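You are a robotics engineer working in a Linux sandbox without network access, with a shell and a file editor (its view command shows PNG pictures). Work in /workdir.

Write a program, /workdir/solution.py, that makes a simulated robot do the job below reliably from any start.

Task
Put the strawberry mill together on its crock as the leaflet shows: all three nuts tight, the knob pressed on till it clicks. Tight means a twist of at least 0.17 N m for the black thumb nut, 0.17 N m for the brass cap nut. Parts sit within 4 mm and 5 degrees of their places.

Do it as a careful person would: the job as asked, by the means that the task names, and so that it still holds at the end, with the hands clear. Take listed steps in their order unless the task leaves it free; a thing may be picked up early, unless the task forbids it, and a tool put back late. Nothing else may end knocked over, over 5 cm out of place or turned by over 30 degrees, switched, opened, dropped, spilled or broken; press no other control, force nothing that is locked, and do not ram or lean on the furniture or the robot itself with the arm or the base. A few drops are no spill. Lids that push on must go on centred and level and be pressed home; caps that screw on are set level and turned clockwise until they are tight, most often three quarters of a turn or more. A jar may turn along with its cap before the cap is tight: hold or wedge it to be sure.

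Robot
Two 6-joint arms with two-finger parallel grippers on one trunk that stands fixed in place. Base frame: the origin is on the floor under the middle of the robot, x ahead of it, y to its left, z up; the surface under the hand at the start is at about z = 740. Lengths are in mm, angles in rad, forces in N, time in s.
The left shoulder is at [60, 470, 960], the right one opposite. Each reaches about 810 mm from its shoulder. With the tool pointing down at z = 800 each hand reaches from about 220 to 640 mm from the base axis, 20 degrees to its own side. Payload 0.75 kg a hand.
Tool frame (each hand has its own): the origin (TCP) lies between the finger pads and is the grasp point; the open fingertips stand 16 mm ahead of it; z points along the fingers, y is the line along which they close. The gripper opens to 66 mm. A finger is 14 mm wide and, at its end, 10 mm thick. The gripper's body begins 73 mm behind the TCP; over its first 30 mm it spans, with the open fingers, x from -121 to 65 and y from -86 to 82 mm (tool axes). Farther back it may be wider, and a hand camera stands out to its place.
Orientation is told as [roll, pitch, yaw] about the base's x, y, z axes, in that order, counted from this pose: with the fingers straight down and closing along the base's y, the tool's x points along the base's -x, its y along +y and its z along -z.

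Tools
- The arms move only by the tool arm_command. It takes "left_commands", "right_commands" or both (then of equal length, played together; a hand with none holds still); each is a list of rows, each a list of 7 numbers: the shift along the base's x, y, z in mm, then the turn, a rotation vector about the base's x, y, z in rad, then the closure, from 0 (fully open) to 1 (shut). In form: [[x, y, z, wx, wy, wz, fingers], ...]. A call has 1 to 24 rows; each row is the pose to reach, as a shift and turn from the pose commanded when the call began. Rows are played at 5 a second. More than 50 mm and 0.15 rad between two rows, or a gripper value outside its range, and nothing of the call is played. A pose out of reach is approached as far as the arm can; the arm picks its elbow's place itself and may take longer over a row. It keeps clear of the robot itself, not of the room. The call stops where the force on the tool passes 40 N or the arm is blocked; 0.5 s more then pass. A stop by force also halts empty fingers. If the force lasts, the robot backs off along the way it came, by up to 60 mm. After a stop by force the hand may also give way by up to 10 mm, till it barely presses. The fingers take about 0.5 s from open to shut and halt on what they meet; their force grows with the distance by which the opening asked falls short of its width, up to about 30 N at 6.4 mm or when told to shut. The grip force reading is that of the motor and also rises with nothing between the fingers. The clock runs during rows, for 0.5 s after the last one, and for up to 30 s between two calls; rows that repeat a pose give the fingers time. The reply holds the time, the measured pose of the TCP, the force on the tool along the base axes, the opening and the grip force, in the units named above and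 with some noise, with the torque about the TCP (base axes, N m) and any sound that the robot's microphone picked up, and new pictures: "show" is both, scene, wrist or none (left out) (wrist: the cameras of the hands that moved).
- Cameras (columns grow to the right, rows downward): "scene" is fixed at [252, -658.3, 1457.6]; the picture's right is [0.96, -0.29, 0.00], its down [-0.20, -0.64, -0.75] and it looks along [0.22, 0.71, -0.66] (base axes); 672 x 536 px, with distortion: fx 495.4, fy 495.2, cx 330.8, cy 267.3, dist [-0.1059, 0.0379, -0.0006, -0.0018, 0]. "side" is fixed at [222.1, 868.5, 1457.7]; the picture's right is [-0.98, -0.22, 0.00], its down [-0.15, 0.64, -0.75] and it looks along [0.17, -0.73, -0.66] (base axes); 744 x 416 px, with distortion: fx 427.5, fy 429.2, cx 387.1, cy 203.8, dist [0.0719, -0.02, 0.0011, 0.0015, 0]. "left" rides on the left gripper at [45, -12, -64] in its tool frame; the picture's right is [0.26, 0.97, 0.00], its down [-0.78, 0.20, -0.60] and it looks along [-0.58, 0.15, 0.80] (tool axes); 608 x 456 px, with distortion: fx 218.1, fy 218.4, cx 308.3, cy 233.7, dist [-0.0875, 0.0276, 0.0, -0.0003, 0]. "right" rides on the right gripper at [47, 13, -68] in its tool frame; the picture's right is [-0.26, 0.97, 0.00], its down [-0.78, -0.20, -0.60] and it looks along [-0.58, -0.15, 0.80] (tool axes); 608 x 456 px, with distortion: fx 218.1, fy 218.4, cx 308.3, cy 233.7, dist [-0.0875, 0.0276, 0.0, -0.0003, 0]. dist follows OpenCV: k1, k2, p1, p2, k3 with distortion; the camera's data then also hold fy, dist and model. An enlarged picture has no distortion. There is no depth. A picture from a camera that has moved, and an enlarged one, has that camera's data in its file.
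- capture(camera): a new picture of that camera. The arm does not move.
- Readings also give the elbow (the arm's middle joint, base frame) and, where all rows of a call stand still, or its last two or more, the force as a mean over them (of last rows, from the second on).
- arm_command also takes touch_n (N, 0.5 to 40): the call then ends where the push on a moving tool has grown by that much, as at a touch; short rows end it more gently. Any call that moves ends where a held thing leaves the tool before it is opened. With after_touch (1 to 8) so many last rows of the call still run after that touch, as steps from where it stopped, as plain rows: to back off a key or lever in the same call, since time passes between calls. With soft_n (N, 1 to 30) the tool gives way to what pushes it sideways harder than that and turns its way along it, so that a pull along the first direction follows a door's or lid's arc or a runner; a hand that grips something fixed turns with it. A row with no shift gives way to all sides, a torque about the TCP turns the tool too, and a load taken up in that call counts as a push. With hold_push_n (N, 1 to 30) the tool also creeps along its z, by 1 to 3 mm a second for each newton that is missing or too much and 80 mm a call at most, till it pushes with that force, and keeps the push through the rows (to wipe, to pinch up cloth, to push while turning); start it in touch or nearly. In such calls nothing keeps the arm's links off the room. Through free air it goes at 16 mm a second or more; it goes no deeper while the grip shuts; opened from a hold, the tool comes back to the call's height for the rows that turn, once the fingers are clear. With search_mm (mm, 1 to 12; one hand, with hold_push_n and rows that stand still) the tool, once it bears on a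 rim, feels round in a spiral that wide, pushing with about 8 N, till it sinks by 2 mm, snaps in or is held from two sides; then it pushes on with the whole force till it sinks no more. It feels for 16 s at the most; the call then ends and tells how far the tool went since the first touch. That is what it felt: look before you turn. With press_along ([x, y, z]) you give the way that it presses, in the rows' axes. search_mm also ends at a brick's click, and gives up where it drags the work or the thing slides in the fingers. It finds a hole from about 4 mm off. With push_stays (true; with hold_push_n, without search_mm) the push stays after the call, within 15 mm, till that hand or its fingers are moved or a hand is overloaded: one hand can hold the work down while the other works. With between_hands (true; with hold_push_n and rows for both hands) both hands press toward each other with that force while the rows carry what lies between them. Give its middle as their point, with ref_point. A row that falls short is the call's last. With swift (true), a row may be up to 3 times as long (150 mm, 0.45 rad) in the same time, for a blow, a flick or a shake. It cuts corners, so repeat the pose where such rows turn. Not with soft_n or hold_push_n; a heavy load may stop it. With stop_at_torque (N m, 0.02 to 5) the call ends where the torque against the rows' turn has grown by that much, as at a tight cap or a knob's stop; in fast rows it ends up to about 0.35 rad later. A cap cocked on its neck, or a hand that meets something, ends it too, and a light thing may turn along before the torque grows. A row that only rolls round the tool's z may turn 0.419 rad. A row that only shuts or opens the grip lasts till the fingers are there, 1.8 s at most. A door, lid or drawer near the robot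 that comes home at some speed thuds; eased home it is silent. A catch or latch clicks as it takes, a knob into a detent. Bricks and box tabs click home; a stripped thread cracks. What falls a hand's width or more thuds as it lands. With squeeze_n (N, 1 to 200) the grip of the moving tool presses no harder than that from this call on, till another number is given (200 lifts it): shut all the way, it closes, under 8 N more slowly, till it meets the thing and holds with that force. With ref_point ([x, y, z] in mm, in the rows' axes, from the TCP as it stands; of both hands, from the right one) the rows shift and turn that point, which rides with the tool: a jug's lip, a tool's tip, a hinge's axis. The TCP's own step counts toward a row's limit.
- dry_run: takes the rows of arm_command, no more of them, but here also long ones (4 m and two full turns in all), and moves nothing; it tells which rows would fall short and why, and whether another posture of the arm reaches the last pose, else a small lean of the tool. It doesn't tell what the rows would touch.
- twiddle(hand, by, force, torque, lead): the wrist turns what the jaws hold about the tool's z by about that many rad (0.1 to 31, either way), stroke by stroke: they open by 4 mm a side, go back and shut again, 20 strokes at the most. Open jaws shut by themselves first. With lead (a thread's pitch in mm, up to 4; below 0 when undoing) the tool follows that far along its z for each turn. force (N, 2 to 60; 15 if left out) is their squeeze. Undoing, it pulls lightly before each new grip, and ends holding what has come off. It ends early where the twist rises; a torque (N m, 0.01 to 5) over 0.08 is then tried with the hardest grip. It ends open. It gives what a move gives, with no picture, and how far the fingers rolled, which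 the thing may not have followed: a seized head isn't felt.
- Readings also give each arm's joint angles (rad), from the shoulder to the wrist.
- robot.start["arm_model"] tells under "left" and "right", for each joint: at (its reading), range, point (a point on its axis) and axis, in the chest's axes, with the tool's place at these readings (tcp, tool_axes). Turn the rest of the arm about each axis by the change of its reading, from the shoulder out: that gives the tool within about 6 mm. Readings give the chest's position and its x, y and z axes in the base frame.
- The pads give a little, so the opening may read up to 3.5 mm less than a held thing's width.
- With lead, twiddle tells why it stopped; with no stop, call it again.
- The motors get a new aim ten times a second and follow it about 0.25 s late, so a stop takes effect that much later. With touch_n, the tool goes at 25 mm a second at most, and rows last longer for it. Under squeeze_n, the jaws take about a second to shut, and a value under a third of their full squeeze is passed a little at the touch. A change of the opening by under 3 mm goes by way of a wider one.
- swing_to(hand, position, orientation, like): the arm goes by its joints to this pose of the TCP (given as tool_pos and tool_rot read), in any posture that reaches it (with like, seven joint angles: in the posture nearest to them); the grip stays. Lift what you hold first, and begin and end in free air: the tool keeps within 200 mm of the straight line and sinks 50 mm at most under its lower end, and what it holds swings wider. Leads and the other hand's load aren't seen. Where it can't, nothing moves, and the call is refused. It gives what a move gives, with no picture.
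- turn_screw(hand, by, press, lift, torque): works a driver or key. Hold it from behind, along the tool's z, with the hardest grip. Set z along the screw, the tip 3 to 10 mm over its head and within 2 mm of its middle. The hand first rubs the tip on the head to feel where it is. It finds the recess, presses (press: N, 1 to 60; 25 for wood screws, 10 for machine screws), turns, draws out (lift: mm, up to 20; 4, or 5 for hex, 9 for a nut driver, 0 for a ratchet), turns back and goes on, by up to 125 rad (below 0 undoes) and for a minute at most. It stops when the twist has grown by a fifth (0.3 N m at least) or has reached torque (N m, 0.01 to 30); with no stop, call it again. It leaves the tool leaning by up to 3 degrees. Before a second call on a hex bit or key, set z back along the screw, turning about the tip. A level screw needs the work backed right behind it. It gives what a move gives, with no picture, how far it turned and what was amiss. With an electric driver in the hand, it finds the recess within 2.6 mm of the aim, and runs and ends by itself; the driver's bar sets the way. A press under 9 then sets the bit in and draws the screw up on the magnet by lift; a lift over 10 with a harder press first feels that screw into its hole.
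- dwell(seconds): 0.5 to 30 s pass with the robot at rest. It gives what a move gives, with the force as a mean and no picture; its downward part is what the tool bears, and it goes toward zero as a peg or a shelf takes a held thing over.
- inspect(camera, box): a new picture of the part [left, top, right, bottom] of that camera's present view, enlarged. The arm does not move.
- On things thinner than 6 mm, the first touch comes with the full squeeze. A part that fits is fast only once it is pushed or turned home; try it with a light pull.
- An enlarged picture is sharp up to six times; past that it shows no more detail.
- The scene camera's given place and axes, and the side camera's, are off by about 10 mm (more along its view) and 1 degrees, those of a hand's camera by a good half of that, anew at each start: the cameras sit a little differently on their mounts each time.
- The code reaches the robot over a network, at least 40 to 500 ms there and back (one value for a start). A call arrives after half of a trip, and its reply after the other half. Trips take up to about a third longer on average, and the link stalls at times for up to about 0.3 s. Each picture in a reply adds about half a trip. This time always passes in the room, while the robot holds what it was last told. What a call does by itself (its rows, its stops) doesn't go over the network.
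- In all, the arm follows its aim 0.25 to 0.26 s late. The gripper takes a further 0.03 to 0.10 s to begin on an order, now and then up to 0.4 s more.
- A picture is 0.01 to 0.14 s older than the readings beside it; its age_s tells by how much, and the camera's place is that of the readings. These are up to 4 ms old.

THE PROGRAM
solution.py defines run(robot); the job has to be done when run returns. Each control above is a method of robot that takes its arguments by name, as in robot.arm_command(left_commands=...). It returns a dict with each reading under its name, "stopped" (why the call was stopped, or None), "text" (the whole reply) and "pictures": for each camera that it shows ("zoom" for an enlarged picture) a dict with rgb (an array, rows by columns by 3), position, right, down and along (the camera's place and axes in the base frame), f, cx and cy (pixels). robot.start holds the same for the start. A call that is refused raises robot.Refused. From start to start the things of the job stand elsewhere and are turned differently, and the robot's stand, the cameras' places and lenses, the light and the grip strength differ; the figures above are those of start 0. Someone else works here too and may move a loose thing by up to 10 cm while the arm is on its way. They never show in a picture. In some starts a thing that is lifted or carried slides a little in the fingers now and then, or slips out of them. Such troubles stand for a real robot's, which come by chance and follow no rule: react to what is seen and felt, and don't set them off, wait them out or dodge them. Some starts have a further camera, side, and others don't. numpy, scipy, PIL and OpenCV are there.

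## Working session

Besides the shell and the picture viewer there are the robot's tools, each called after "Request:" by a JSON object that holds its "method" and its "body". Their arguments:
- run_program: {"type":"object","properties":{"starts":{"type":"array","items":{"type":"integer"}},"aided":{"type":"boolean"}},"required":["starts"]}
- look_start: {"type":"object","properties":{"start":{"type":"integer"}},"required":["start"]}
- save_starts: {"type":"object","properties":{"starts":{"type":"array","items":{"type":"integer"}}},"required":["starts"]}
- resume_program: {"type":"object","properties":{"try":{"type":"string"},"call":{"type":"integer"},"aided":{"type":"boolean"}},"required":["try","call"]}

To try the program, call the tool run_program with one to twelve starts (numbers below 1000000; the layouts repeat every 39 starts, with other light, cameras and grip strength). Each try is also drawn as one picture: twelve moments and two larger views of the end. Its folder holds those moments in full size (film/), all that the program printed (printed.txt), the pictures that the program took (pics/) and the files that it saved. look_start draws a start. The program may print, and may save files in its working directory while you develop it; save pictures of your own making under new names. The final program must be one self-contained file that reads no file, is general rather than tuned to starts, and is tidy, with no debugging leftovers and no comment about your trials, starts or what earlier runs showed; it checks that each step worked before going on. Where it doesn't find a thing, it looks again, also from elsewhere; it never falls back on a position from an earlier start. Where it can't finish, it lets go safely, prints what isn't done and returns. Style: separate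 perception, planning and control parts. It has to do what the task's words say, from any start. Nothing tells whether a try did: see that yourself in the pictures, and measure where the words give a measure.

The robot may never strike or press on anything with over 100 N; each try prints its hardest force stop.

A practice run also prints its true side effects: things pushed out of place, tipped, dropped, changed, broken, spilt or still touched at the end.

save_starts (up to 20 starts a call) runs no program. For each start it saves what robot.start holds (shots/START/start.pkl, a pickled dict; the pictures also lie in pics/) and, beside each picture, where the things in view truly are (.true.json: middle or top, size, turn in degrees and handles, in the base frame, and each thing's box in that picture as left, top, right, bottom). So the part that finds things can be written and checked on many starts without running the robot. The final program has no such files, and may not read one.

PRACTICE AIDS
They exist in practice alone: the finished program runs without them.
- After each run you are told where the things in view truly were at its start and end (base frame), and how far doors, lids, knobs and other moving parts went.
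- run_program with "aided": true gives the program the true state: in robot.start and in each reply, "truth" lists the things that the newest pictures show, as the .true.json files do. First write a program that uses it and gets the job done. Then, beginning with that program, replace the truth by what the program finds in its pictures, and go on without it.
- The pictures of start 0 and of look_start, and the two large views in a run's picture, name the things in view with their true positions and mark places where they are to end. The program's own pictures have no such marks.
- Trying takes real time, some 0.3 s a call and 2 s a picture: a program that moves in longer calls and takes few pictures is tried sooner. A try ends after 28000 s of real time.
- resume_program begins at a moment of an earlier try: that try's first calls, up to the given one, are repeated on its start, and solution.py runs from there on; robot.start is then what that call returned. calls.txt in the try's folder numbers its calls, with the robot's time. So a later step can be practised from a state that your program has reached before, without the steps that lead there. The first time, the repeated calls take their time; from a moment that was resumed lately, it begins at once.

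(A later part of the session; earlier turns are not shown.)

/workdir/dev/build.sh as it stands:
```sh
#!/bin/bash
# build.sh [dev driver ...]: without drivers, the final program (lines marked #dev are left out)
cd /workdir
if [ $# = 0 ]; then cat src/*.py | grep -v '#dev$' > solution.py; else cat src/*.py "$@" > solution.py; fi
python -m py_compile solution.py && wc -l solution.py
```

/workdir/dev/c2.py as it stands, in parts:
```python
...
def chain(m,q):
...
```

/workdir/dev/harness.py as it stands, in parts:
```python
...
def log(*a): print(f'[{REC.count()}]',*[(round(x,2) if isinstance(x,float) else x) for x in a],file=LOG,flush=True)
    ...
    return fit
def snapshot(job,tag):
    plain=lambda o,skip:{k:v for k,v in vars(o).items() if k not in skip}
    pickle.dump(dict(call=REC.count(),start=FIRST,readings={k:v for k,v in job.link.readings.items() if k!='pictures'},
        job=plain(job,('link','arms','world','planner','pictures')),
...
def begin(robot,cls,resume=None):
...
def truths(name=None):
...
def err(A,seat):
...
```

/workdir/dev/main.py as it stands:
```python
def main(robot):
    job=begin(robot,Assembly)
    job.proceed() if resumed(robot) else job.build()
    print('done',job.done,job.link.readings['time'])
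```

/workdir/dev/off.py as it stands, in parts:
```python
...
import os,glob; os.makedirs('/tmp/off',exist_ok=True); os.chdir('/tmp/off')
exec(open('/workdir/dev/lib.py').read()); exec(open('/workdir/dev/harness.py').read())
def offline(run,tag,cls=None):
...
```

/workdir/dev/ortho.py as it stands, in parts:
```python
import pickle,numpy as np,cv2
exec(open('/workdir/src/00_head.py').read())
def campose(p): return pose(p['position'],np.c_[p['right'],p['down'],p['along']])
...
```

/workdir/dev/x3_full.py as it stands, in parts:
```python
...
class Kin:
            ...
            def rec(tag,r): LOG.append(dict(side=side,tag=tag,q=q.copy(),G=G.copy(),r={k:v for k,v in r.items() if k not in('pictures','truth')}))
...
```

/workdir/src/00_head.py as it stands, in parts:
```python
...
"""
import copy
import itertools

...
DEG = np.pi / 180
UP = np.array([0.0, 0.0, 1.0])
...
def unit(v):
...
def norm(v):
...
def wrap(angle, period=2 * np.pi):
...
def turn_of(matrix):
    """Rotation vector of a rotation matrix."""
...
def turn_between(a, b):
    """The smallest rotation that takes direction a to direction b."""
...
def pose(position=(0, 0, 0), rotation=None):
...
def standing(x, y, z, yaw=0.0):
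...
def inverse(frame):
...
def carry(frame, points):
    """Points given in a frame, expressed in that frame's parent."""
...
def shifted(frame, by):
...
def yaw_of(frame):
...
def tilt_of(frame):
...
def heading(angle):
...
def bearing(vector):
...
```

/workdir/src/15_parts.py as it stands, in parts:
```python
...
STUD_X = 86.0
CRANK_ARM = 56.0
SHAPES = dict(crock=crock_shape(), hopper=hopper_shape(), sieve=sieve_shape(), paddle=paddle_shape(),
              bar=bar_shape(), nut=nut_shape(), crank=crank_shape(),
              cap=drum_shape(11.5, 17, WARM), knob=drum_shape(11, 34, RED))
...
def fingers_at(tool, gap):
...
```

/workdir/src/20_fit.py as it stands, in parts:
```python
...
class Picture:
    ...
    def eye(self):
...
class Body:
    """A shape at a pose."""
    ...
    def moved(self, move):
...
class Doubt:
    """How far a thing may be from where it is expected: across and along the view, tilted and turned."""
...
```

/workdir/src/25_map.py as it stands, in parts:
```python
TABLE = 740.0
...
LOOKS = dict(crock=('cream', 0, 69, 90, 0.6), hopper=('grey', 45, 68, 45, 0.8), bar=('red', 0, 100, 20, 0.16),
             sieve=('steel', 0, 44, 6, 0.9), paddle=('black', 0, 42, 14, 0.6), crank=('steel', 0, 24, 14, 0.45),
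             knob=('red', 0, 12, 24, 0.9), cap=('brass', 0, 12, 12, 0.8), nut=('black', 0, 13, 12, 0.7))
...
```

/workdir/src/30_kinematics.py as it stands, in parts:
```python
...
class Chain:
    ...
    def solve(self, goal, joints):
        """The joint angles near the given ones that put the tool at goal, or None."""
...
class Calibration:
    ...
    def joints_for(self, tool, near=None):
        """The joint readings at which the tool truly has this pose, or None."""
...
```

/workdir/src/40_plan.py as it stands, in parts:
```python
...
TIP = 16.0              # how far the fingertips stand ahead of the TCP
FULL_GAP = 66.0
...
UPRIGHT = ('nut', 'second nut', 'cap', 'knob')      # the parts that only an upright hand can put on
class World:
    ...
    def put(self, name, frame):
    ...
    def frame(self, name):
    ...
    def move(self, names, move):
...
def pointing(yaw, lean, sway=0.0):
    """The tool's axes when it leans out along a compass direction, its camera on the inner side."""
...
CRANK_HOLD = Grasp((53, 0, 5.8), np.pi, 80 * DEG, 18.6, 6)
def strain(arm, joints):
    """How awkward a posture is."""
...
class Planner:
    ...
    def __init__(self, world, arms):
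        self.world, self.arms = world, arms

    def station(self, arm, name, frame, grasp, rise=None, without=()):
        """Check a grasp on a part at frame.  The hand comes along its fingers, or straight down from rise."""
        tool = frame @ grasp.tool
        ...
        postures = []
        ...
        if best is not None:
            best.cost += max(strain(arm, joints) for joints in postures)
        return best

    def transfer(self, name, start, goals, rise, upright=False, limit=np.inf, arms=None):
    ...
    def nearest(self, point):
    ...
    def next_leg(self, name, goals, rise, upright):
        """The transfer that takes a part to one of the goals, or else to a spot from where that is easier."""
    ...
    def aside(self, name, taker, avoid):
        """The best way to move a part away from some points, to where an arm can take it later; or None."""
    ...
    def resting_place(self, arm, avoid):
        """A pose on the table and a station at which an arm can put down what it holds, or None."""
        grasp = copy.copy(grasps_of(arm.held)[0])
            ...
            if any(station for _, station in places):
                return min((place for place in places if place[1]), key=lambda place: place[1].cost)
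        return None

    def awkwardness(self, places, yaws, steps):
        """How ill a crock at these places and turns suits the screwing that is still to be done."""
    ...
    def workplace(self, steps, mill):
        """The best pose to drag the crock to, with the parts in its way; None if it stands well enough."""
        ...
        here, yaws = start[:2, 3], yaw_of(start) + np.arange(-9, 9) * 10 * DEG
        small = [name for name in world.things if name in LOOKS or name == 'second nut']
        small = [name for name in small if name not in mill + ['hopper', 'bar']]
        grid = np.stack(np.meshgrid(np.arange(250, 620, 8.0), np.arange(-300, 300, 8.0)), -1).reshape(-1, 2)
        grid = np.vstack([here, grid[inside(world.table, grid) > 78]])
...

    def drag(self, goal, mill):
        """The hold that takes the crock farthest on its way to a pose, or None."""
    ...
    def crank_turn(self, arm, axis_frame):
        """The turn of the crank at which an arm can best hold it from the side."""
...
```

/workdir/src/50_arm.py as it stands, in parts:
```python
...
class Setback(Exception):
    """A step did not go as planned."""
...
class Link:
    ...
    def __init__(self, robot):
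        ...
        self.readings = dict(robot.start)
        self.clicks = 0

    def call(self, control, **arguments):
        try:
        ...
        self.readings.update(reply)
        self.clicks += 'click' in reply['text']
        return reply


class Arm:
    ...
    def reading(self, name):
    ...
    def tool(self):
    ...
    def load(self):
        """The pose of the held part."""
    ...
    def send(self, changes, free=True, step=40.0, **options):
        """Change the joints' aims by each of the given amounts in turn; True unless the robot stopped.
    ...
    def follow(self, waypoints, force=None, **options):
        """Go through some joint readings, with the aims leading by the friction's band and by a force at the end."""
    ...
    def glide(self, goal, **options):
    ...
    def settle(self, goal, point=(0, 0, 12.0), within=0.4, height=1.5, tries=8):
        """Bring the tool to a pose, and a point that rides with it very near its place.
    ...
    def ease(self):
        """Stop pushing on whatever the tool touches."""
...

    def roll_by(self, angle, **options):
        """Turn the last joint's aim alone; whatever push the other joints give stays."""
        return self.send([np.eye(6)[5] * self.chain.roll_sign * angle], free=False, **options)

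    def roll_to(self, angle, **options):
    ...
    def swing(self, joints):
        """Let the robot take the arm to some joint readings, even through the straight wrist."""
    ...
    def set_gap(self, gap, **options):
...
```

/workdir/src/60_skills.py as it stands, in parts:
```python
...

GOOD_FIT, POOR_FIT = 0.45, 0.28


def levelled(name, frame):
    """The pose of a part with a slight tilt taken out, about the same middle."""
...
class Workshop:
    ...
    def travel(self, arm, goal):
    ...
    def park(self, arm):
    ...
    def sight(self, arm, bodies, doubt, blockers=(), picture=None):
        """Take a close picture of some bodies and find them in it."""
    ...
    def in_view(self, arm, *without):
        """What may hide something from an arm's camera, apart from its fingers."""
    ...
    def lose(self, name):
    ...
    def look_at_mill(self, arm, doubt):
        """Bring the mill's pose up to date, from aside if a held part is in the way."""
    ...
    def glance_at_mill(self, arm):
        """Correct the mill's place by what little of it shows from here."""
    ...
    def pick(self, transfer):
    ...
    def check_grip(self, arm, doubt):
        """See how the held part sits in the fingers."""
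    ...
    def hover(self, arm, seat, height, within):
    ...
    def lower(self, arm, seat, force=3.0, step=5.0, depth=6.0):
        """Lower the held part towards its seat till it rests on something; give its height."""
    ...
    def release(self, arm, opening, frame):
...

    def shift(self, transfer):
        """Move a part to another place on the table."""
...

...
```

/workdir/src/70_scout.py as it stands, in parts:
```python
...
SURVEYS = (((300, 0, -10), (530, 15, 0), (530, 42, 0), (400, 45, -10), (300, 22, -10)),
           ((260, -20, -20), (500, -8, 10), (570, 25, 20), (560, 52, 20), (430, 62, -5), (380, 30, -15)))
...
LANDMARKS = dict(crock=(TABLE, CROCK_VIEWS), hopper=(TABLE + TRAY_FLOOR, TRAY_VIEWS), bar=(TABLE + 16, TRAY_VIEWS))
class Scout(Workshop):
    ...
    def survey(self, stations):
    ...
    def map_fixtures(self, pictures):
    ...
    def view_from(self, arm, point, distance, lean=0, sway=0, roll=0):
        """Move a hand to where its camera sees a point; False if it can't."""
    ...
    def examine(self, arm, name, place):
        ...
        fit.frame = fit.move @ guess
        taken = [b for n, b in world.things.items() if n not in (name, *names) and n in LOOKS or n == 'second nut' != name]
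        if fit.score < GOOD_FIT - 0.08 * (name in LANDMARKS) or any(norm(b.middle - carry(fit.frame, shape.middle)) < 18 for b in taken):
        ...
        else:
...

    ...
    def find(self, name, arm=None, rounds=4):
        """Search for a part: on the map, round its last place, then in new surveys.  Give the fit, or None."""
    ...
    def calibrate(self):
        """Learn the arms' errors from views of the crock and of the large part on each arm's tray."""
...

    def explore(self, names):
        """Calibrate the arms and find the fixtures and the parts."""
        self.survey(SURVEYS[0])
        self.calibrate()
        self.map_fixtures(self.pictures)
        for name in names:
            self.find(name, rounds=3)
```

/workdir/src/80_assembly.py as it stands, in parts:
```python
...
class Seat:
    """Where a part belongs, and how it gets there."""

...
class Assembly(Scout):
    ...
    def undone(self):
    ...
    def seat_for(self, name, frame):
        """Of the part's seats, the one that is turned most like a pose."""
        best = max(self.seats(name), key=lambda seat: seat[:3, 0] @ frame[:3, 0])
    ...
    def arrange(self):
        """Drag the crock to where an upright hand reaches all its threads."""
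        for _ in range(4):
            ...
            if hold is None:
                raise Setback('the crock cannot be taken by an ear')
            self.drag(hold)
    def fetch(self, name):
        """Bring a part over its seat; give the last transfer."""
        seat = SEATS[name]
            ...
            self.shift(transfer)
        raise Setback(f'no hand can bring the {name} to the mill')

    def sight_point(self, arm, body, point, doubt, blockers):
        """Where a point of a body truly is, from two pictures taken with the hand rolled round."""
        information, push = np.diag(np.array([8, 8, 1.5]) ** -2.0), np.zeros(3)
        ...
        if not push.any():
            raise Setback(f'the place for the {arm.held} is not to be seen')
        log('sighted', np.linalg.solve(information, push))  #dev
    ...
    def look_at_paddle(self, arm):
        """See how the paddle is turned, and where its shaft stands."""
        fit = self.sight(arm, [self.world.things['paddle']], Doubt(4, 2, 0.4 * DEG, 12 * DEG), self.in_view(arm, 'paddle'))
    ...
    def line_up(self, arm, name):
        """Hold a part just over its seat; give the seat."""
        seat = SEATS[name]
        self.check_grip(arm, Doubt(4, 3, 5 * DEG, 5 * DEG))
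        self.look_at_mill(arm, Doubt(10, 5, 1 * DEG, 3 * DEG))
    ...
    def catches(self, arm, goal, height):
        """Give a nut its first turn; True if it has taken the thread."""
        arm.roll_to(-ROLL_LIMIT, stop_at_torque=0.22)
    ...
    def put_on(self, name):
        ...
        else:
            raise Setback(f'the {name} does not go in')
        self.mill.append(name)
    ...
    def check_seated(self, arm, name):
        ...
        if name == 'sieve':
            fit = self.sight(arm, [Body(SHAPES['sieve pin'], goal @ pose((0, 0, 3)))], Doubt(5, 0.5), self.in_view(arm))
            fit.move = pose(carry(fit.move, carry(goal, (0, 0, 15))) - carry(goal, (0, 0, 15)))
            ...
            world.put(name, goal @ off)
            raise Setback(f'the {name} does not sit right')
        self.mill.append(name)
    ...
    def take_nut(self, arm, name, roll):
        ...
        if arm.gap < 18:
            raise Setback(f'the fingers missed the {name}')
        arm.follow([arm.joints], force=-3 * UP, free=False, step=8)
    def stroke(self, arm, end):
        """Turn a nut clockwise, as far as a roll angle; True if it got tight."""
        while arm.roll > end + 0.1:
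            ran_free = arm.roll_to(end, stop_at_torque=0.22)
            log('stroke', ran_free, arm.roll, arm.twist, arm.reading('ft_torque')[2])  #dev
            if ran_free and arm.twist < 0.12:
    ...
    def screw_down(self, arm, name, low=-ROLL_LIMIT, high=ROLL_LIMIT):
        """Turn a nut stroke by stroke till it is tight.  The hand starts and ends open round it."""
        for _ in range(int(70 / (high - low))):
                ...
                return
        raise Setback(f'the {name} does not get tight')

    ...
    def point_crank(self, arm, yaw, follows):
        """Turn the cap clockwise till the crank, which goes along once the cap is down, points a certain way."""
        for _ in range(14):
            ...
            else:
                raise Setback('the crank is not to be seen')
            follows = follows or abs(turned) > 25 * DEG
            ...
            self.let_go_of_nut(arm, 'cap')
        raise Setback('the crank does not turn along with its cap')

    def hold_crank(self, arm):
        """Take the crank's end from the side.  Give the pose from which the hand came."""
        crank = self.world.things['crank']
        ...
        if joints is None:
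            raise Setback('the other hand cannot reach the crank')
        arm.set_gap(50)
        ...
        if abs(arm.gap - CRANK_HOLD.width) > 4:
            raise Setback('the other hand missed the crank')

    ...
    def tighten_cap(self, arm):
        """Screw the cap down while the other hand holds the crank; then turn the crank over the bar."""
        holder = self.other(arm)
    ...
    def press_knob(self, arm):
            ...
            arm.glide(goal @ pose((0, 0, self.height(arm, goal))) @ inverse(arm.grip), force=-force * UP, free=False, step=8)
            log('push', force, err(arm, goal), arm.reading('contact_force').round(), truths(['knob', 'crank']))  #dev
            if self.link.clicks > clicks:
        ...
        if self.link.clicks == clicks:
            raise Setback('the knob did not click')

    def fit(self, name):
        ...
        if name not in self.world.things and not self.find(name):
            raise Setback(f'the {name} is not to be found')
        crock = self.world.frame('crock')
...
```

```bash
cd /workdir; for s in 0 3 14; do grep -E "seated|lowered|sighted|first turn" runs/037_start$s/log.txt | cut -c1-125; echo; done; sed -n '/^\[296\]/,/^\[380\]/p' runs/037_start3/log.txt | grep -E "hover|down True" | cut -c1-100 | head -24
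```

```text
[140] lowered hopper -0.6
[146] seated hopper 0.58 0.62 [-0.19 -1.01 -0.45] 0.3 -0.18 [('hopper', [413.0, 191.0, 831.0], -165.0, 0, [800.0, 863.0])]
[175] lowered sieve 0.09
[181] seated sieve 0.46 0.45 [ 0.26  0.04 -0.01] 0.0 -0.0 [('sieve', [413.0, 190.0, 813.0], 20.0, 0, [803.0, 824.0])]
[215] lowered paddle -0.27
[220] seated paddle 0.5 0.55 [-0.2   0.8   0.02] 0.3 0.08 [('paddle', [413.0, 191.0, 839.0], 45.0, 0, [806.0, 873.0])]
[277] lowered bar 0.75
[283] seated bar 0.47 0.54 [1.04 0.02 0.38] 1.21 -0.49 [('bar', [414.0, 191.0, 852.0], 15.0, 0, [849.0, 855.0])]
[339] sighted [-0.66  0.29  0.91]
[352] lowered nut 5.06
[354] first turn 5.06 4.11 [ 0.2  0.4  4.1 -0.3 -0.1 39.8]
[476] sighted [-0.38  0.34  1.22]
[492] lowered second nut 4.97
[494] first turn 4.97 3.8 [-0.7 -0.2  3.8 -0.1 -0.4 39. ]
[632] lowered crank -2.99
[638] seated crank 0.52 0.5 [-0.71 -0.1   1.92] 6.07 -5.71 [('crank', [414.0, 162.0, 867.0], -81.0, 7, [850.0, 885.0])]
[666] sighted [0.67 0.08 0.69]
[680] lowered cap 5.16
[682] first turn 5.16 3.19 [-1.8  0.8  3.2  0.1  0.3 40.1]
[884] sighted [-0.71  0.98 -1.16]
[896] lowered knob -1.22

[181] lowered hopper 0.25
[187] seated hopper 0.53 0.59 [ 0.43 -0.16  0.13] 0.88 0.01 [('hopper', [329.0, -93.0, 831.0], 165.0, 0, [800.0, 863.0])]
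[223] lowered sieve 0.32
[229] seated sieve 0.47 0.53 [-0.21  0.5   0.11] 0.0 0.0 [('sieve', [329.0, -94.0, 813.0], -89.0, 0, [803.0, 824.0])]
[262] lowered paddle -0.61
[268] seated paddle 0.51 0.53 [-0.19 -1.17  0.18] 0.38 1.12 [('paddle', [332.0, -96.0, 839.0], 105.0, 0, [806.0, 873.0])]
[304] lowered bar 8.34
[322] lowered bar 8.1
[342] lowered bar 8.23
[362] lowered bar 15.72
[387] lowered bar 0.44
[393] seated bar 0.6 0.59 [1.18 0.32 0.4 ] 0.46 0.26 [('bar', [331.0, -95.0, 852.0], -15.0, 0, [849.0, 855.0])]
[413] sighted [-0.07 -0.17 -0.37]
[427] lowered nut 6.04
[429] first turn 6.04 4.98 [-0.4 -0.1  5.   0.3  0.5 39.7]
[534] sighted [-0.11  0.65  0.92]
[551] lowered second nut 5.43
[553] first turn 5.43 3.88 [-0.  -0.3  3.9  0.1  0.3 38.7]
[669] lowered crank -1.46
[675] seated crank 0.65 0.74 [-0.74  0.95  0.11] 6.72 4.86 [('crank', [325.0, -69.0, 867.0], 100.0, 8, [849.0, 885.0])]
[717] sighted [ 0.02 -0.02 -3.05]
[729] lowered cap 8.11
[731] first turn 8.11 6.21 [ 0.2 -1.   6.2  0.5  0.  38.1]
[983] sighted [-2.71 -1.65 -2.21]
[995] lowered knob -2.22

[171] lowered hopper 0.28
[177] seated hopper 0.48 0.45 [ 2.52  0.19 -0.43] 0.36 0.42 [('hopper', [409.0, -148.0, 831.0], 159.0, 0, [800.0, 863.0])]
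[232] lowered sieve 0.08
[238] seated sieve 0.5 0.51 [0.84 0.67 0.07] 0.0 0.0 [('sieve', [410.0, -148.0, 813.0], 179.0, 0, [803.0, 824.0])]
[269] lowered paddle 1.01
[274] seated paddle 0.54 0.41 [0.33 0.36 0.12] 0.23 -0.21 [('paddle', [410.0, -147.0, 839.0], -129.0, 0, [806.0, 873.0])]
[309] lowered bar 0.47
[315] seated bar 0.57 0.58 [0.3  1.21 0.45] 0.57 0.14 [('bar', [409.0, -147.0, 852.0], -21.0, 0, [849.0, 855.0])]
[335] sighted [-0.15 -0.92 -0.33]
[345] lowered nut 8.35
[347] first turn 8.35 5.65 [-0.5 -1.2  5.7 -0.3  0.1 39.3]
[474] sighted [ 0.92  0.96 -0.48]
[495] lowered second nut 7.41
[497] first turn 7.41 5.88 [-1.2  0.3  5.9 -0.1  0.4 40.1]
[628] lowered crank -0.82
[634] seated crank 0.52 0.6 [1.51 0.26 2.48] 4.89 -2.27 [('crank', [389.0, -171.0, 867.0], -125.0, 8, [849.0, 885.0])]
[652] sighted [ 0.16 -0.59 -0.95]
[665] lowered cap 8.13
[667] first turn 8.13 5.47 [ 0.2 -0.1  5.5  0.4 -0.  38.9]
[870] sighted [ 0.58 -0.67 -0.37]
[892] lowered knob -0.79

[299] hover [-0.2 -0.1 24.1 -0.2  0.1  0.2]
[304] down True [ 1.   0.4  8.3  0.3 -0.  -0.1] [ 4.  4. 14.]
[311] hover [ 0.5 -0.1 36.4 -0.2  0.1  0. ]
[312] hover [ 0.5 -0.1 28.9  0.2 -0.1  0. ]
[315] hover [ 0.2 -0.1 24.3 -0.2  0.2 -0. ]
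[322] down True [ 1.1  0.7  8.1  0.  -0.1 -0.1] [ 2.  1. 14.]
[328] hover [-1.2 -0.5 34.7 -0.1  0.1 -0.1]
[332] hover [-0.5 -0.6 29.  -0.2  0.4 -0.2]
[336] hover [-0.2 -0.3 24.9 -0.3  0.2 -0. ]
[342] down True [ 0.2  1.1  8.2  0.2  0.1 -0.1] [ 1.  3. 15.]
[348] hover [-0.6 -0.2 34.6  0.   0.  -0.1]
[349] hover [ 0.4  0.5 28.9  0.  -0.2  0. ]
[358] hover [ 0.   0.1 25.   0.3  0.2 -0.1]
[362] down True [ 0.1  0.8 15.7  0.2  0.  -0.1] [-0.  1. 14.]
[368] hover [-1.6  0.  34.9 -0.2 -0.  -0.1]
[369] hover [-0.1  0.1 29.1  0.  -0.1 -0.2]
[379] hover [-0.7  0.2 24.7  0.2  0.5 -0.1]
```

```bash
cd /workdir; cp -r src /tmp/src_037; python - <<'E'
import re
def sub(path, old, new):
    s=open(path).read(); assert s.count(old)==1,(path,old,s.count(old)); open(path,'w').write(s.replace(old,new))
a='src/50_arm.py'
sub(a,"""        self.clicks = 0

""","""        self.clicked = False    # whether a catch was heard since this was last cleared

""")
sub(a,"""        self.clicks += 'click' in reply['text']
""","""        heard = reply['text'].partition('heard')[2]
        self.clicked = self.clicked or 'click' in heard or 'snap' in heard
""")
sub(a,'''    def roll_by(self, angle, **options):
        """Turn the last joint's aim alone; whatever push the other joints give stays."""
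        return self.send([np.eye(6)[5] * self.chain.roll_sign * angle], free=False, **options)
''','''    def roll_by(self, angle, fast=False, **options):
        """Turn the last joint's aim alone; whatever push the other joints give stays."""
        if fast:
            options.update(step=120, swift=True)
        return self.send([np.eye(6)[5] * self.chain.roll_sign * angle], free=False, **options)
''')
k='src/60_skills.py'
sub(k,'''    def shift(self, transfer):''','''    def withdraw(self, arm):
        """Take a hand away from whatever it is near or grips."""
        arm.ease()
        if arm.closure == 1:
            arm.set_gap(arm.gap + 16)
        if arm.joints[4] < 0:
            for back in (100, 50):
                if arm.glide(shifted(arm.tool @ pose((0, 0, -back)), 0.4 * back * UP), step=20):
                    break
            self.park(arm)
        elif arm.tool[2, 3] < TABLE + 220:
            arm.glide(shifted(arm.tool, 15 * UP) @ pose((0, 0, -25)), step=15)

    def put_away(self, arm):
        """Put a held part down in a free place, or note that it has left the fingers."""
        name = arm.held
        arm.set_gap(0)
        if arm.gap < 2:
            self.missing[name], arm.held = arm.load[:3, 3], None
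            return
        arm.ease()
        arm.glide(shifted(arm.tool, 30 * UP), step=12)
        with contextlib.suppress(Setback):
            self.check_grip(arm, Doubt(4, 3, 5 * DEG, 5 * DEG))
        crock, doubt = self.world.frame('crock')[:3, 3], 100 * ('crock' in self.missing)
        goal, opening = self.planner.resting_place(arm, [crock + doubt * heading(k * np.pi / 4) for k in range(8)])
        self.travel(arm, shifted(goal, 35 * UP) @ inverse(arm.grip))
        self.lower(arm, goal, 1.5)
        self.release(arm, opening, levelled(name, arm.load))

    def shift(self, transfer):''')
sub('src/00_head.py',"import copy\n","import collections\nimport contextlib\nimport copy\n")
p='src/40_plan.py'
sub(p,'''        """A pose on the table and a station at which an arm can put down what it holds, or None."""''','''        """Where an arm can put down what it holds, and how far it may open there; at worst straight below."""''')
sub(p,'''                return min((place for place in places if place[1]), key=lambda place: place[1].cost)
        return None
''','''                frame, station = min((place for place in places if place[1]), key=lambda place: place[1].cost)
                return frame, station.opening
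        return shifted(arm.load, -35 * UP), arm.gap + 10
''')
sub(p,'''        self.world, self.arms = world, arms

''','''        self.world, self.arms = world, arms
        self.shunned = []   # how a hand stood when it failed with a part: name, arm and tool pose

''')
sub(p,'''            best.cost += max(strain(arm, joints) for joints in postures)
''','''            best.cost += max(strain(arm, joints) for joints in postures)
            best.cost += 0.7 * sum(n == name and a is arm and norm(turn_of(inverse(t) @ tool)) < 10 * DEG for n, a, t in self.shunned)
''')
sub(p,'''        small = [name for name in world.things if name in LOOKS or name == 'second nut']
        small = [name for name in small if name not in mill + ['hopper', 'bar']]
''','''        small = [name for name in world.things if name.split()[-1] in LOOKS and name not in mill + ['hopper', 'bar']]
''')
sub('src/70_scout.py',"if n not in (name, *names) and n in LOOKS or n == 'second nut' != name]","if n not in (name, *names) and n.split()[-1] in LOOKS]")
E
cat > src/80_fitting.py <<'E'


# =============================================================================
# Putting parts on the mill
# =============================================================================

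class Seat:
    """Where a part belongs, and how it gets there."""

    def __init__(self, base, offset, turns, rise, align, play, force, slack):
        self.base, self.offset = base, offset   # the part that it sits on, and its place on that part
        self.turns = turns                      # in how many turns it fits
        self.rise, self.align = rise, align     # the heights at which it arrives and at which it is lined up
        self.play = play                        # how far off it may be and still go in
        self.force, self.slack = force, slack   # the push that takes it home, and how high it may then stand


SEATS = {'hopper': Seat('crock', (0, 0, 60), 2, 60, 10, 1.5, 3, 3.0),
         'sieve': Seat('hopper', (0, 0, 3), 24, 62, 8, 1.5, 3, 3.0),
         'paddle': Seat('sieve', (0, 0, 3), 24, 62, 21, 1.3, 3, 3.5),
         'bar': Seat('hopper', (0, 0, 48.6), 2, 36, 25, 0.9, 8, 3.0),
         'nut': Seat('hopper', (STUD_X, 0, 54.6), 24, 45, 11, 1.0, 3, 6.0),
         'second nut': Seat('hopper', (-STUD_X, 0, 54.6), 24, 45, 11, 1.0, 3, 6.0),
         'crank': Seat('paddle', (0, 0, 52), 6, 28, 11, 0.6, 2, 3.0),
         'cap': Seat('paddle', (0, 0, 60), 24, 42, 11, 1.0, 3, 6.0),
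         'knob': Seat('crank', (CRANK_ARM, 0, 8), 24, 62, 22, 1.0, 3, 14.0)}
SCREWS = ('nut', 'second nut', 'cap')
# Where to try in turn to get a part in, in units of its play; before some tries the hand looks anew.
PECKS = [size * heading(k * 144 * DEG + size) for k, size in enumerate([0] * 3 + [1] * 5 + [0] + [1.7] * 5)]
NEW_LOOKS = (0, 2, 8)
ROLL_LIMIT = 2.8
BINDING = 0.22          # the rise in torque at which a turn stops, in N m


class Fitter(Scout):
    """Fetches parts and sets them in their places."""

    def seats(self, name):
        seat = SEATS[name]
        base = self.world.frame(seat.base)
        return [base @ standing(*seat.offset, 2 * np.pi * k / seat.turns) for k in range(seat.turns)]

    def seat_for(self, name, frame):
        """Of the part's seats, the one that is turned most like a pose."""
        best = max(self.seats(name), key=lambda seat: seat[:3, 0] @ frame[:3, 0])
        return best @ standing(0, 0, 0, yaw_of(inverse(best) @ frame)) if SEATS[name].turns > 6 else best

    def arrange(self, steps):
        """Drag the crock to where an upright hand reaches all its threads."""
        for _ in range(4):
            plan = self.planner.workplace(steps, self.mill)
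            if plan is None:
                return
            goal, in_the_way = plan
            way = np.linspace(self.world.frame('crock')[:3, 3], goal[:3, 3], 10)
            for name in in_the_way:
                transfer = self.planner.aside(name, self.planner.nearest(goal[:3, 3]), way)
                if transfer:
                    self.shift(transfer)
            hold = self.planner.drag(goal, self.mill)
            if hold is None:
                raise Setback('the crock cannot be taken by an ear')
            self.drag(hold)

    def fetch(self, name):
        """Bring a part over its seat; give the last transfer."""
        seat = SEATS[name]
        for _ in range(4):
            seats = self.seats(name)
            transfer = self.planner.next_leg(name, seats, seat.rise, name in UPRIGHT)
            if transfer is None:
                break
            if any(transfer.goal is goal for goal in seats):
                log('fetch', name, transfer.arm.side, transfer.cost, transfer.grasp.lean / DEG, transfer.pick.opening, transfer.place.opening)  #dev
                self.pick(transfer)
                self.travel(transfer.arm, shifted(transfer.goal, seat.rise * UP) @ inverse(transfer.arm.grip))
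                return transfer
            self.shift(transfer)
        raise Setback(f'no hand can bring the {name} to the mill')

    def sight_point(self, arm, body, point, doubt, blockers):
        """Where a point of a body truly is, from two pictures taken with the hand rolled round."""
        information, push = np.diag(np.array([8, 8, 1.5]) ** -2.0), np.zeros(3)
        for roll in (-0.3, ROLL_LIMIT):
            arm.roll_to(roll)
            fit = self.sight(arm, [body], doubt, [Body(SHAPES[arm.held], arm.load), *blockers])
            if fit.score > 0.35:
                found = carry(fit.move, point)
                ray = unit(found - fit.picture.eye)
                across = (np.eye(3) - np.outer(ray, ray)) / 0.25 ** 2
                information, push = information + across, push + across @ (found - point)
        if not push.any():
            raise Setback(f'the place for the {arm.held} is not to be seen')
        log('sighted', np.linalg.solve(information, push))  #dev
        return point + np.linalg.solve(information, push)

    def look_at_paddle(self, arm):
        """See how the paddle is turned, and where its shaft stands."""
        doubt = Doubt(4, 2, 0.4 * DEG, 12 * DEG)
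        fit = self.sight(arm, [self.world.things['paddle']], doubt, self.in_view(arm, 'paddle'))
        if fit.score > POOR_FIT:
            self.world.move(['paddle'], fit.move)

    def line_up_on_pin(self, arm, name, goal):
        """Hold a nut or the knob just over its pin; give the seat under the pin as it is seen."""
        things = self.world.things
        if name == 'knob':
            tip = carry(goal, (0, 0, 18))
            seen = self.sight_point(arm, things['crank'], tip, Doubt(5, 2, 1 * DEG, 6 * DEG), [things['cap']])
        else:
            peg = Body(SHAPES['thread' if name == 'cap' else 'stud'], goal)
            tip, seen = peg.middle, self.sight_point(arm, peg, peg.middle, Doubt(5, 1), [])
        goal = standing(*(goal[:3, 3] + seen - tip), yaw_of(arm.load))
        self.check_grip(arm, SLIGHT_SLIDE)
        self.hover(arm, goal, SEATS[name].align + 1, 1)
        self.check_grip(arm, SLIGHT_SLIDE)
        if name in SCREWS and (norm(arm.grip[:2, 3]) > 2.5 or norm(arm.grip[:2, 2]) > 4.5 * DEG):
            raise Setback(f'the {name} sits askew in the fingers')
        return goal

    def line_up(self, arm, name):
        """Hold a part just over its seat; give the seat."""
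        seat = SEATS[name]
        self.check_grip(arm, SLIDE)
        self.look_at_mill(arm, Doubt(10, 5, 1 * DEG, 3 * DEG))
        goal = self.seat_for(name, arm.load)
        self.hover(arm, goal, seat.rise, 2)
        if name in UPRIGHT:
            return self.line_up_on_pin(arm, name, goal)
        if name == 'crank':
            self.look_at_paddle(arm)
        self.hover(arm, self.seat_for(name, arm.load), seat.align + (8 if name == 'crank' else 4), 1)
        self.check_grip(arm, SLIGHT_SLIDE)
        if name == 'crank':
            self.look_at_paddle(arm)
        else:
            self.glance_at_mill(arm)
        return self.seat_for(name, arm.load)

    def catches(self, arm, goal, height):
        """Give a nut its first turn; True if it has taken the thread."""
        arm.roll_to(-ROLL_LIMIT, stop_at_torque=BINDING)
        now = self.height(arm, goal)
        log('first turn', height, now, err(arm, goal))  #dev
        return now > 1 and (now < SEATS[arm.held].slack or height - now > 0.6)

    def insert(self, arm, name):
        """Get the held part into its place; give the seat."""
        seat, goal, height = SEATS[name], None, None
        for count, peck in enumerate(PECKS[::2] if name in SCREWS else PECKS):
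            if count in NEW_LOOKS or name in SCREWS:
                if count:
                    arm.glide(shifted(arm.tool, (seat.rise - self.height(arm, goal)) * UP), step=12)
                goal, height = self.line_up(arm, name), seat.align
            aim = shifted(goal, seat.play * peck)
            self.hover(arm, aim, height, 0.5 if seat.play > 1 else 0.3)
            height = self.lower(arm, aim, seat.force, 4.0)
            log('lowered', name, height)  #dev
            if self.catches(arm, goal, height) if name in SCREWS else height < seat.slack:
                return goal
            arm.ease()
            height += 3.5
        raise Setback(f'the {name} does not go in')

    def put_on(self, name):
        """Fetch a part and set it in its place; give the arm.  The fingers stay shut on a nut or the knob."""
        transfer = self.fetch(name)
        arm = transfer.arm
        goal = self.insert(arm, name)
        if name in UPRIGHT:
            self.world.put(name, arm.load)
            arm.held = None
        else:
            if name in ('sieve', 'paddle'):
                # They have more play than the bar's holes allow for, so they are let go in the very middle.
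                arm.ease()
                self.hover(arm, goal, self.height(arm, goal) + 2.2, 0.3)
            self.release(arm, transfer.place.opening, goal)
            self.check_seated(arm, name)
        self.mill.append(name)
        return arm

    def offset_on_mill(self, arm, name):
        """Where a part is seen from here, in the frame of its seat; None if it is not seen."""
        world, base = self.world, 'hopper' if 'hopper' in self.mill else 'crock'
        blockers = self.in_view(arm, base) + [world.things[name]]
        around = self.sight(arm, [world.things[base]], Doubt(8, 5, 1 * DEG, 5 * DEG), blockers)
        if around.score > POOR_FIT:
            world.move(self.mill + [name], around.move)
        goal = world.frame(name)
        if name == 'sieve':
            pin = Body(SHAPES['sieve pin'], goal @ pose((0, 0, 3)))
            fit = self.sight(arm, [pin], Doubt(5, 0.5), self.in_view(arm))
            fit.move = pose(carry(fit.move, pin.middle) - pin.middle)
        else:
            doubt = Doubt(6, 6, 5 * DEG, (30 if name in ('paddle', 'crank') else 4) * DEG)
            fit = self.sight(arm, [world.things[name]], doubt, self.in_view(arm), around.picture)
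        off = inverse(goal) @ fit.move @ goal
        log('seated', name, around.score, fit.score, off[:3, 3], tilt_of(off) / DEG, yaw_of(off) / DEG, truths([name]))  #dev
        return off if fit.score > POOR_FIT else None

    def check_seated(self, arm, name):
        """Look whether a part sits as it should on the mill.  The crank hangs a little till its cap is on."""
        world, off = self.world, None
        if name in ('hopper', 'bar', 'crank'):
            arm.set_gap(FULL_GAP)
        for distance, lean, roll in ((95, 5, 0), (110, 10, 70)):
            self.view_from(arm, carry(world.frame('crock'), (0, 0, 110)), distance, lean, roll=roll)
            off = self.offset_on_mill(arm, name)
            if (off is not None and norm(off[:2, 3]) < 3.8 and abs(off[2, 3]) < 4.5
                    and tilt_of(off) < (11 if name == 'crank' else 4) * DEG):
                shift = off[:2, 3] * (name in ('hopper', 'sieve'))
                world.put(name, world.frame(name) @ standing(*shift, 0, yaw_of(off) * (name != 'bar')))
                return
        if off is None:
            self.lose(name)
        world.put(name, world.frame(name) @ off)
        raise Setback(f'the {name} does not sit right')

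    def find_on_mill(self, name):
        """Look for a part that was lost over its seat.  A nut or the knob that is on its pin joins the mill."""
        world, seat = self.world, self.seats(name)[0]
        arm = self.planner.nearest(seat[:3, 3])
        world.things.pop(name, None)
        arm.set_gap(FULL_GAP)
        if not self.view_from(arm, seat[:3, 3], 130, 5):
            return False
        self.look_at_mill(arm, Doubt(10, 5, 1 * DEG, 3 * DEG))
        guess = self.seats(name)[0] @ pose((0, 0, 6))
        fit = self.sight(arm, [Body(SHAPES[name], guess)], Doubt(15, 10, 12 * DEG, np.pi), self.in_view(arm))
        if fit.score < GOOD_FIT:
            return False
        world.put(name, levelled(name, fit.move @ guess))
        off = (inverse(guess) @ world.frame(name))[:3, 3]
        if name in UPRIGHT and norm(off[:2]) < 3.5 and off[2] < SEATS[name].slack - 3:
            self.mill.append(name)
        del self.missing[name]
        return True
E
cat > src/85_fastening.py <<'E'


# =============================================================================
# Making parts fast
# =============================================================================

TIGHT = 0.26            # the twist that is aimed at, in N m
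LEAST_TWIST = 0.19      # what will do where the fingers slip before that
NUT_OPENING = 39.0


class Fastener(Fitter):
    """Screws the nuts down and presses the knob on."""

    def over(self, arm, name, height):
        """The upright tool pose with the fingertips this high over a part's foot."""
        upright = turn_between(arm.tool[:3, 2], -UP) @ arm.tool[:3, :3]
        return pose(self.world.frame(name)[:3, 3] + (height + TIP) * UP, upright)

    def above_seat(self, name):
        return self.world.frame(name)[2, 3] - self.seats(name)[0][2, 3]

    def reach_for(self, name):
        """Bring an open hand over a nut or the knob that is already on its pin; give the arm."""
        place = self.world.frame(name)[:3, 3]
        arm = self.planner.nearest(place)
        self.park(self.other(arm))
        arm.set_gap(NUT_OPENING)
        self.travel(arm, pose(place + 75 * UP, pointing(bearing(place - arm.shoulder), 0)))
        self.look_at_mill(arm, Doubt(14, 5, 1 * DEG, 6 * DEG))
        arm.settle(self.over(arm, name, 20 + 16 * (name == 'knob')), within=1.5, height=2)
        return arm

    def take(self, arm, name, roll):
        """Roll the open hand to an angle and shut it on a nut or the knob that is on its pin."""
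        arm.roll_to(roll, fast=True)
        for doubt in (Doubt(6, 3, 1 * DEG), Doubt(18, 6, 1 * DEG)):
            fit = self.sight(arm, [self.world.things[name]], doubt)
            if fit.score > GOOD_FIT - 0.1:
                break
        else:
            self.mill.remove(name)
            self.lose(name)
        self.world.put(name, levelled(name, fit.move @ self.world.frame(name)))
        log('nut at', (self.world.frame(name)[:3, 3] - self.seats(name)[0][:3, 3]).round(1), [t[1:] for t in truths([name.split()[-1]]) if t[4][1] > 800])  #dev
        arm.settle(self.over(arm, name, 12 if name == 'knob' else 6), within=1, height=1.5)
        arm.set_gap(0)
        if arm.gap < 17:
            raise Setback(f'the fingers missed the {name}')
        arm.follow([arm.joints], force=-3 * UP, free=False, step=8)

    def let_go(self, arm, name):
        arm.ease()
        arm.set_gap(NUT_OPENING)
        arm.glide(self.over(arm, name, 8))

    def stroke(self, arm, end, fast):
        """Turn a nut clockwise, as far as a roll angle; True if it got tight."""
        while arm.roll > end + 0.1:
            ran_free = arm.roll_to(end, fast=fast, stop_at_torque=BINDING)
            log('stroke', fast, ran_free, arm.roll, arm.twist, arm.reading('ft_torque')[2])  #dev
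            if ran_free and arm.twist < 0.12:
                return False
            fast, twists = False, []
            while arm.roll > end - 0.15 and len(twists) < 12 and (len(twists) < 3 or twists[-1] > 0.1):
                arm.roll_by(-0.03)
                twists.append(arm.twist)
                log('nudge', arm.roll, arm.twist, arm.reading('ft_torque')[2])  #dev
                if len(twists) > 1 and min(twists[-2:]) > TIGHT:
                    return True
            if len(twists) == 12 and np.median(twists[-6:]) > LEAST_TWIST:
                return True
        return False

    def screw_down(self, arm, name, low=-ROLL_LIMIT, high=ROLL_LIMIT):
        """Turn a nut stroke by stroke till it is tight.  The hand starts and ends open round it."""
        for _ in range(int(70 / (high - low))):
            self.take(arm, name, high)
            tight = self.stroke(arm, low, fast=name != 'cap' and self.above_seat(name) > 2.8)
            self.let_go(arm, name)
            if tight and self.above_seat(name) > 4:
                raise Setback(f'the {name} binds high on its thread')
            if tight:
                return
        raise Setback(f'the {name} does not get tight')

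    def look_at_crank(self, arm):
        """See which way the crank points; give how far it has turned since it was last seen."""
        world = self.world
        shaft = world.frame('cap')[:3, 3]
        crank = Body(SHAPES['crank'], standing(*shaft[:2], self.seats('crank')[0][2, 3], yaw_of(world.frame('crank'))))
        for roll in (ROLL_LIMIT, 0.5, -1.8):
            arm.roll_to(roll, fast=True)
            fit = self.sight(arm, [crank], Doubt(3, 2, 3 * DEG, np.pi, crank.frame[:3, 3]), [world.things['cap']])
            if fit.score > POOR_FIT:
                turned = wrap(yaw_of(fit.move @ crank.frame) - yaw_of(world.frame('crank')))
                for name in ('paddle', 'crank'):
                    world.put(name, world.frame(name) @ standing(0, 0, 0, turned))
                log('crank', fit.score, yaw_of(world.frame('crank')) / DEG, truths(['crank', 'cap']))  #dev
                return turned
        raise Setback('the crank is not to be seen')

    def point_crank(self, arm, yaw, follows):
        """Turn the cap clockwise till the crank, which goes along once the cap is down, points a certain way."""
        for _ in range(16):
            follows = abs(self.look_at_crank(arm)) > 25 * DEG or follows
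            need = (yaw_of(self.world.frame('crank')) - yaw) % (2 * np.pi)
            if follows and abs(wrap(need)) < 7 * DEG:
                return
            self.take(arm, 'cap', ROLL_LIMIT)
            end = max(arm.roll - need, -ROLL_LIMIT) if follows else -ROLL_LIMIT
            arm.roll_to(end, fast=not follows and self.above_seat('cap') > 2, stop_at_torque=BINDING)
            self.let_go(arm, 'cap')
        raise Setback('the crank does not turn along with its cap')

    def hold_crank(self, arm):
        """Take the crank's end from the side."""
        crank, other = self.world.things['crank'], self.other(arm)
        joints = arm.calibration.joints_for(shifted(crank.frame @ CRANK_HOLD.tool @ pose((0, 0, -100)), 40 * UP))
        if joints is None:
            raise Setback('the other hand cannot reach the crank')
        arm.set_gap(50)
        arm.swing(arm.joints * (1, 1, 1, 0, 0, 1) - (0, 0, 0, 0, 0.4, 0))
        arm.follow([joints])
        for back, up, doubt in ((60, 22, Doubt(16, 10, 3 * DEG, 6 * DEG)), (25, 6, Doubt(5, 3, 1 * DEG, 3 * DEG))):
            arm.settle(shifted(crank.frame @ CRANK_HOLD.tool @ pose((0, 0, -back)), up * UP), within=2, height=2)
            fit = self.sight(arm, [crank], doubt, self.in_view(arm, 'crank') + fingers_at(other.tool, other.gap))
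            if fit.score > POOR_FIT:
                crank = crank.moved(fit.move)
        arm.settle(crank.frame @ CRANK_HOLD.tool, within=2, height=1.5)
        arm.set_gap(0)
        log('holding', arm.gap)  #dev
        if abs(arm.gap - CRANK_HOLD.width) > 4:
            raise Setback('the other hand missed the crank')

    def tighten_cap(self, arm):
        """Screw the cap down while the other hand holds the crank; then turn the crank over the bar."""
        holder = self.other(arm)
        yaw = self.planner.crank_turn(holder, self.world.frame('crank'))
        self.point_crank(arm, yaw, False)
        facing = wrap(arm.roll + yaw - bearing(arm.tool[:3, 0]))
        middle = np.clip(facing, -ROLL_LIMIT, ROLL_LIMIT)
        arm.roll_to(middle, fast=True)
        self.hold_crank(holder)
        self.screw_down(arm, 'cap', max(facing - 1.75, -ROLL_LIMIT), min(facing + 1.75, ROLL_LIMIT))
        arm.roll_to(middle, fast=True)
        self.withdraw(holder)
        bar = self.world.frame('bar')
        self.point_crank(arm, yaw_of(bar) + np.pi * (bar[:3, 0] @ (arm.shoulder - bar[:3, 3]) < 0), True)

    def press_knob(self, arm):
        """Push the knob, which is in the fingers, down its pin till it clicks."""
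        over_pin = arm.tool
        for force in (6, 10, 14, 18, 22, 26, 30):
            if self.link.clicked:
                break
            arm.glide(pose((*over_pin[:2, 3], arm.tool[2, 3]), over_pin[:3, :3]), force=-force * UP, free=False, step=8)
            log('push', force, arm.tool[2, 3] - over_pin[2, 3], arm.reading('contact_force').round(), truths(['knob', 'crank']))  #dev
        self.world.move(['knob'], pose(arm.tool[:3, 3] - over_pin[:3, 3]))
        if not self.link.clicked:
            raise Setback('the knob did not click')

    def fasten(self, arm, name):
        """Make a nut or the knob fast.  The hand is over it or, just after putting it on, shut on it."""
        if name == 'knob':
            if arm.closure < 1:
                self.take(arm, name, arm.roll)
            self.press_knob(arm)
        else:
            if arm.closure == 1:
                self.let_go(arm, name)
            if name == 'cap':
                self.tighten_cap(arm)
            else:
                self.screw_down(arm, name)
        self.withdraw(arm)
E
cat > src/90_job.py <<'E'


# =============================================================================
# The job
# =============================================================================

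MOST_SETBACKS = 7       # for one step


class Assembly(Fastener):
    """The leaflet's steps in their order, and what to do when one goes wrong."""

    def __init__(self, robot):
        super().__init__(robot)
        self.undone = list(SEATS)
        self.explored = False

    def find_lost(self, name):
        """Search for all that is missing; the crock and the part for this step must turn up."""
        if 'crock' in self.missing and not self.find('crock'):
            raise Setback('the crock is not to be found')
        if name in self.missing and norm((self.missing[name] - self.seats(name)[0][:3, 3])[:2]) < 50:
            self.find_on_mill(name)
        for other in [lost for lost in self.missing if lost != name]:
            self.find(other, rounds=1)
        if (name in self.missing or name not in self.world.things) and not self.find(name):
            raise Setback(f'the {name} is not to be found')

    def step(self, name):
        self.find_lost(name)
        if name in self.mill:
            arm = self.reach_for(name)
        else:
            crock = self.world.frame('crock')
            if name == 'hopper' or self.planner.awkwardness(crock[:2, 3], yaw_of(crock), [name]) > 3.5:
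                self.arrange(self.undone)
            self.link.clicked = False
            arm = self.put_on(name)
        if name in UPRIGHT:
            self.fasten(arm, name)
        self.undone.remove(name)
        snapshot(self, name[:3])  #dev

    def make_safe(self):
        """Leave both hands empty and clear of the work."""
        for arm in sorted(self.arms, key=lambda arm: arm.joints[4] < 0):
            if arm.held == 'knob' and self.link.clicked:
                self.world.put('knob', arm.load)
                self.mill.append('knob')
                arm.held = None
            if arm.held:
                self.put_away(arm)
            if not arm.held:
                self.withdraw(arm)

    def build(self):
        setbacks, troubled = collections.Counter(), False
        while self.undone and setbacks[self.undone[0]] < MOST_SETBACKS:
            name = self.undone[0]
            try:
                if troubled:
                    self.make_safe()
                if not self.explored:
                    self.explore([part for part in SEATS if part not in LANDMARKS])
                    self.explored = True
                    snapshot(self, 'map')  #dev
                self.step(name)
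                troubled = False
            except Exception as setback:
                print(f'A setback on the way to the {name}: {setback}.')
                log('SETBACK', name, setback, '' if isinstance(setback, Setback) else traceback.format_exc())  #dev
                self.planner.shunned += [(name, arm, arm.tool) for arm in self.arms]
                setbacks[name] += 1
                troubled = True

    def stand_down(self):
        """Take the hands out of the way, and tell what is not done."""
        if self.undone:
            print(f'The mill is not finished. Not in place or not fast: {", ".join(self.undone)}.')
            with contextlib.suppress(Exception):
                self.make_safe()
        for arm in self.arms:
            with contextlib.suppress(Setback):
                self.park(arm)


def run(robot):
    job = Assembly(robot)
    job.build()
    job.stand_down()
E
rm src/80_assembly.py
python - <<'E'
def sub(path, old, new, n=1):
    s=open(path).read(); assert s.count(old)==n,(path,old,s.count(old)); open(path,'w').write(s.replace(old,new))
k='/workdir/src/60_skills.py'
sub(k,"self.check_grip(arm, Doubt(4, 3, 5 * DEG, 5 * DEG))","self.check_grip(arm, SLIDE)",3)
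sub(k,"GOOD_FIT, POOR_FIT = 0.45, 0.28\n","""GOOD_FIT, POOR_FIT = 0.45, 0.28
# How far a part may have moved in the fingers: on its way, and since a look a moment ago.
SLIDE, SLIGHT_SLIDE = Doubt(4, 3, 5 * DEG, 5 * DEG), Doubt(3, 2, 2 * DEG, 2 * DEG)
""")
sub('/workdir/dev/harness.py',"def snapshot(job,tag):","def snapshot(job,tag):\n    if tag=='map': log('world',{n:b.middle.round().tolist() for n,b in job.world.things.items()})")
open('/workdir/dev/main.py','w').write('''def main(robot):
    job=begin(robot,Assembly)
    job.build(); job.stand_down()
    print('undone',job.undone,job.link.readings['time'])
''')
E
sed -n '/^class Doubt/,/^$/p' src/20_fit.py; grep -n "doubt\.[a-z]* *=" src/*.py; python - <<'E'
import pickle
r=pickle.load(open('/workdir/runs/037_start0/rec.pkl','rb'))
print(r[895][2]['text'][-300:]); print([k for k in r[895][2] if not k.startswith(('left','right'))])
E
```

```text
class Doubt:
    """How far a thing may be from where it is expected: across and along the view, tilted and turned."""

er_force: 0.0
right_joint angles: [-0.131, -0.41, 0.0, 2.122, 0.077, 1.279, 0.031]
right_elbow: [-2.7, -462.0, 1261.2]
left joints allow a turn about the tool's z of: [5.76, -0.175]
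chest position: [-0.2, -0.1, 960.0]
chest axes: [[1.0, 0.0, 0.0001], [0.0, 1.0, 0.0], [-0.0001, 0.0, 1.0]]
heard: snap
['stopped', 'text', 'time', 'chest position', 'chest axes', 'heard', 'truth', 'pictures']
```

```bash
cd /workdir; python - <<'E'
import pickle
r=pickle.load(open('/workdir/runs/037_start0/rec.pkl','rb'))
print(repr(r[895][2]['heard']), 'heard' in r[894][2], r[894][2].get('heard'))
def sub(path, old, new, n=1):
    s=open(path).read(); assert s.count(old)==n,(path,old,s.count(old)); open(path,'w').write(s.replace(old,new))
sub('src/50_arm.py',"""        heard = reply['text'].partition('heard')[2]
""","""        heard = str(reply.get('heard'))
""")
sub('src/70_scout.py','''    def explore(self, names):
        """Calibrate the arms and find the fixtures and the parts."""
        self.survey(SURVEYS[0])
        self.calibrate()
        self.map_fixtures(self.pictures)
        for name in names:
            self.find(name, rounds=3)
''','''    def explore(self):
        """Calibrate the arms and find the fixtures and the parts, the plainest ones first."""
        if not self.calibrated:
            self.survey(SURVEYS[0])
            self.calibrate()
        self.map_fixtures(self.pictures)
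        for name in ('sieve', 'paddle', 'knob', 'cap', 'nut', 'second nut', 'crank'):
            if name not in self.world.things:
                self.find(name, rounds=3)
''')
sub('src/90_job.py',"self.explore([part for part in SEATS if part not in LANDMARKS])","self.explore()")
open('dev/x5.py','w').write('''def main(robot):
    job=begin(robot,Assembly)
    for arm in job.arms:
        job.park(arm)
        for a,k in ((2.8,dict(fast=True)),(-2.8,dict(fast=True,stop_at_torque=.22)),(2.8,dict(fast=True)),(-2.8,dict(stop_at_torque=.22)),(2.8,dict(step=120)),(-2.8,dict(step=120,stop_at_torque=.22))):
            t=job.link.readings['time']; p=arm.tool[:3,3]; n=REC.count()
            try: ok=arm.roll_to(a,**k)
            except Setback as e: print(e); continue
            print(k,ok,round(arm.roll,3),round(job.link.readings['time']-t,1),REC.count()-n,(arm.tool[:3,3]-p).round(1),round(arm.twist,2))
''')
E
dev/build.sh dev/harness.py dev/x5.py
```

```text
'snap' False None
2859 solution.py
```

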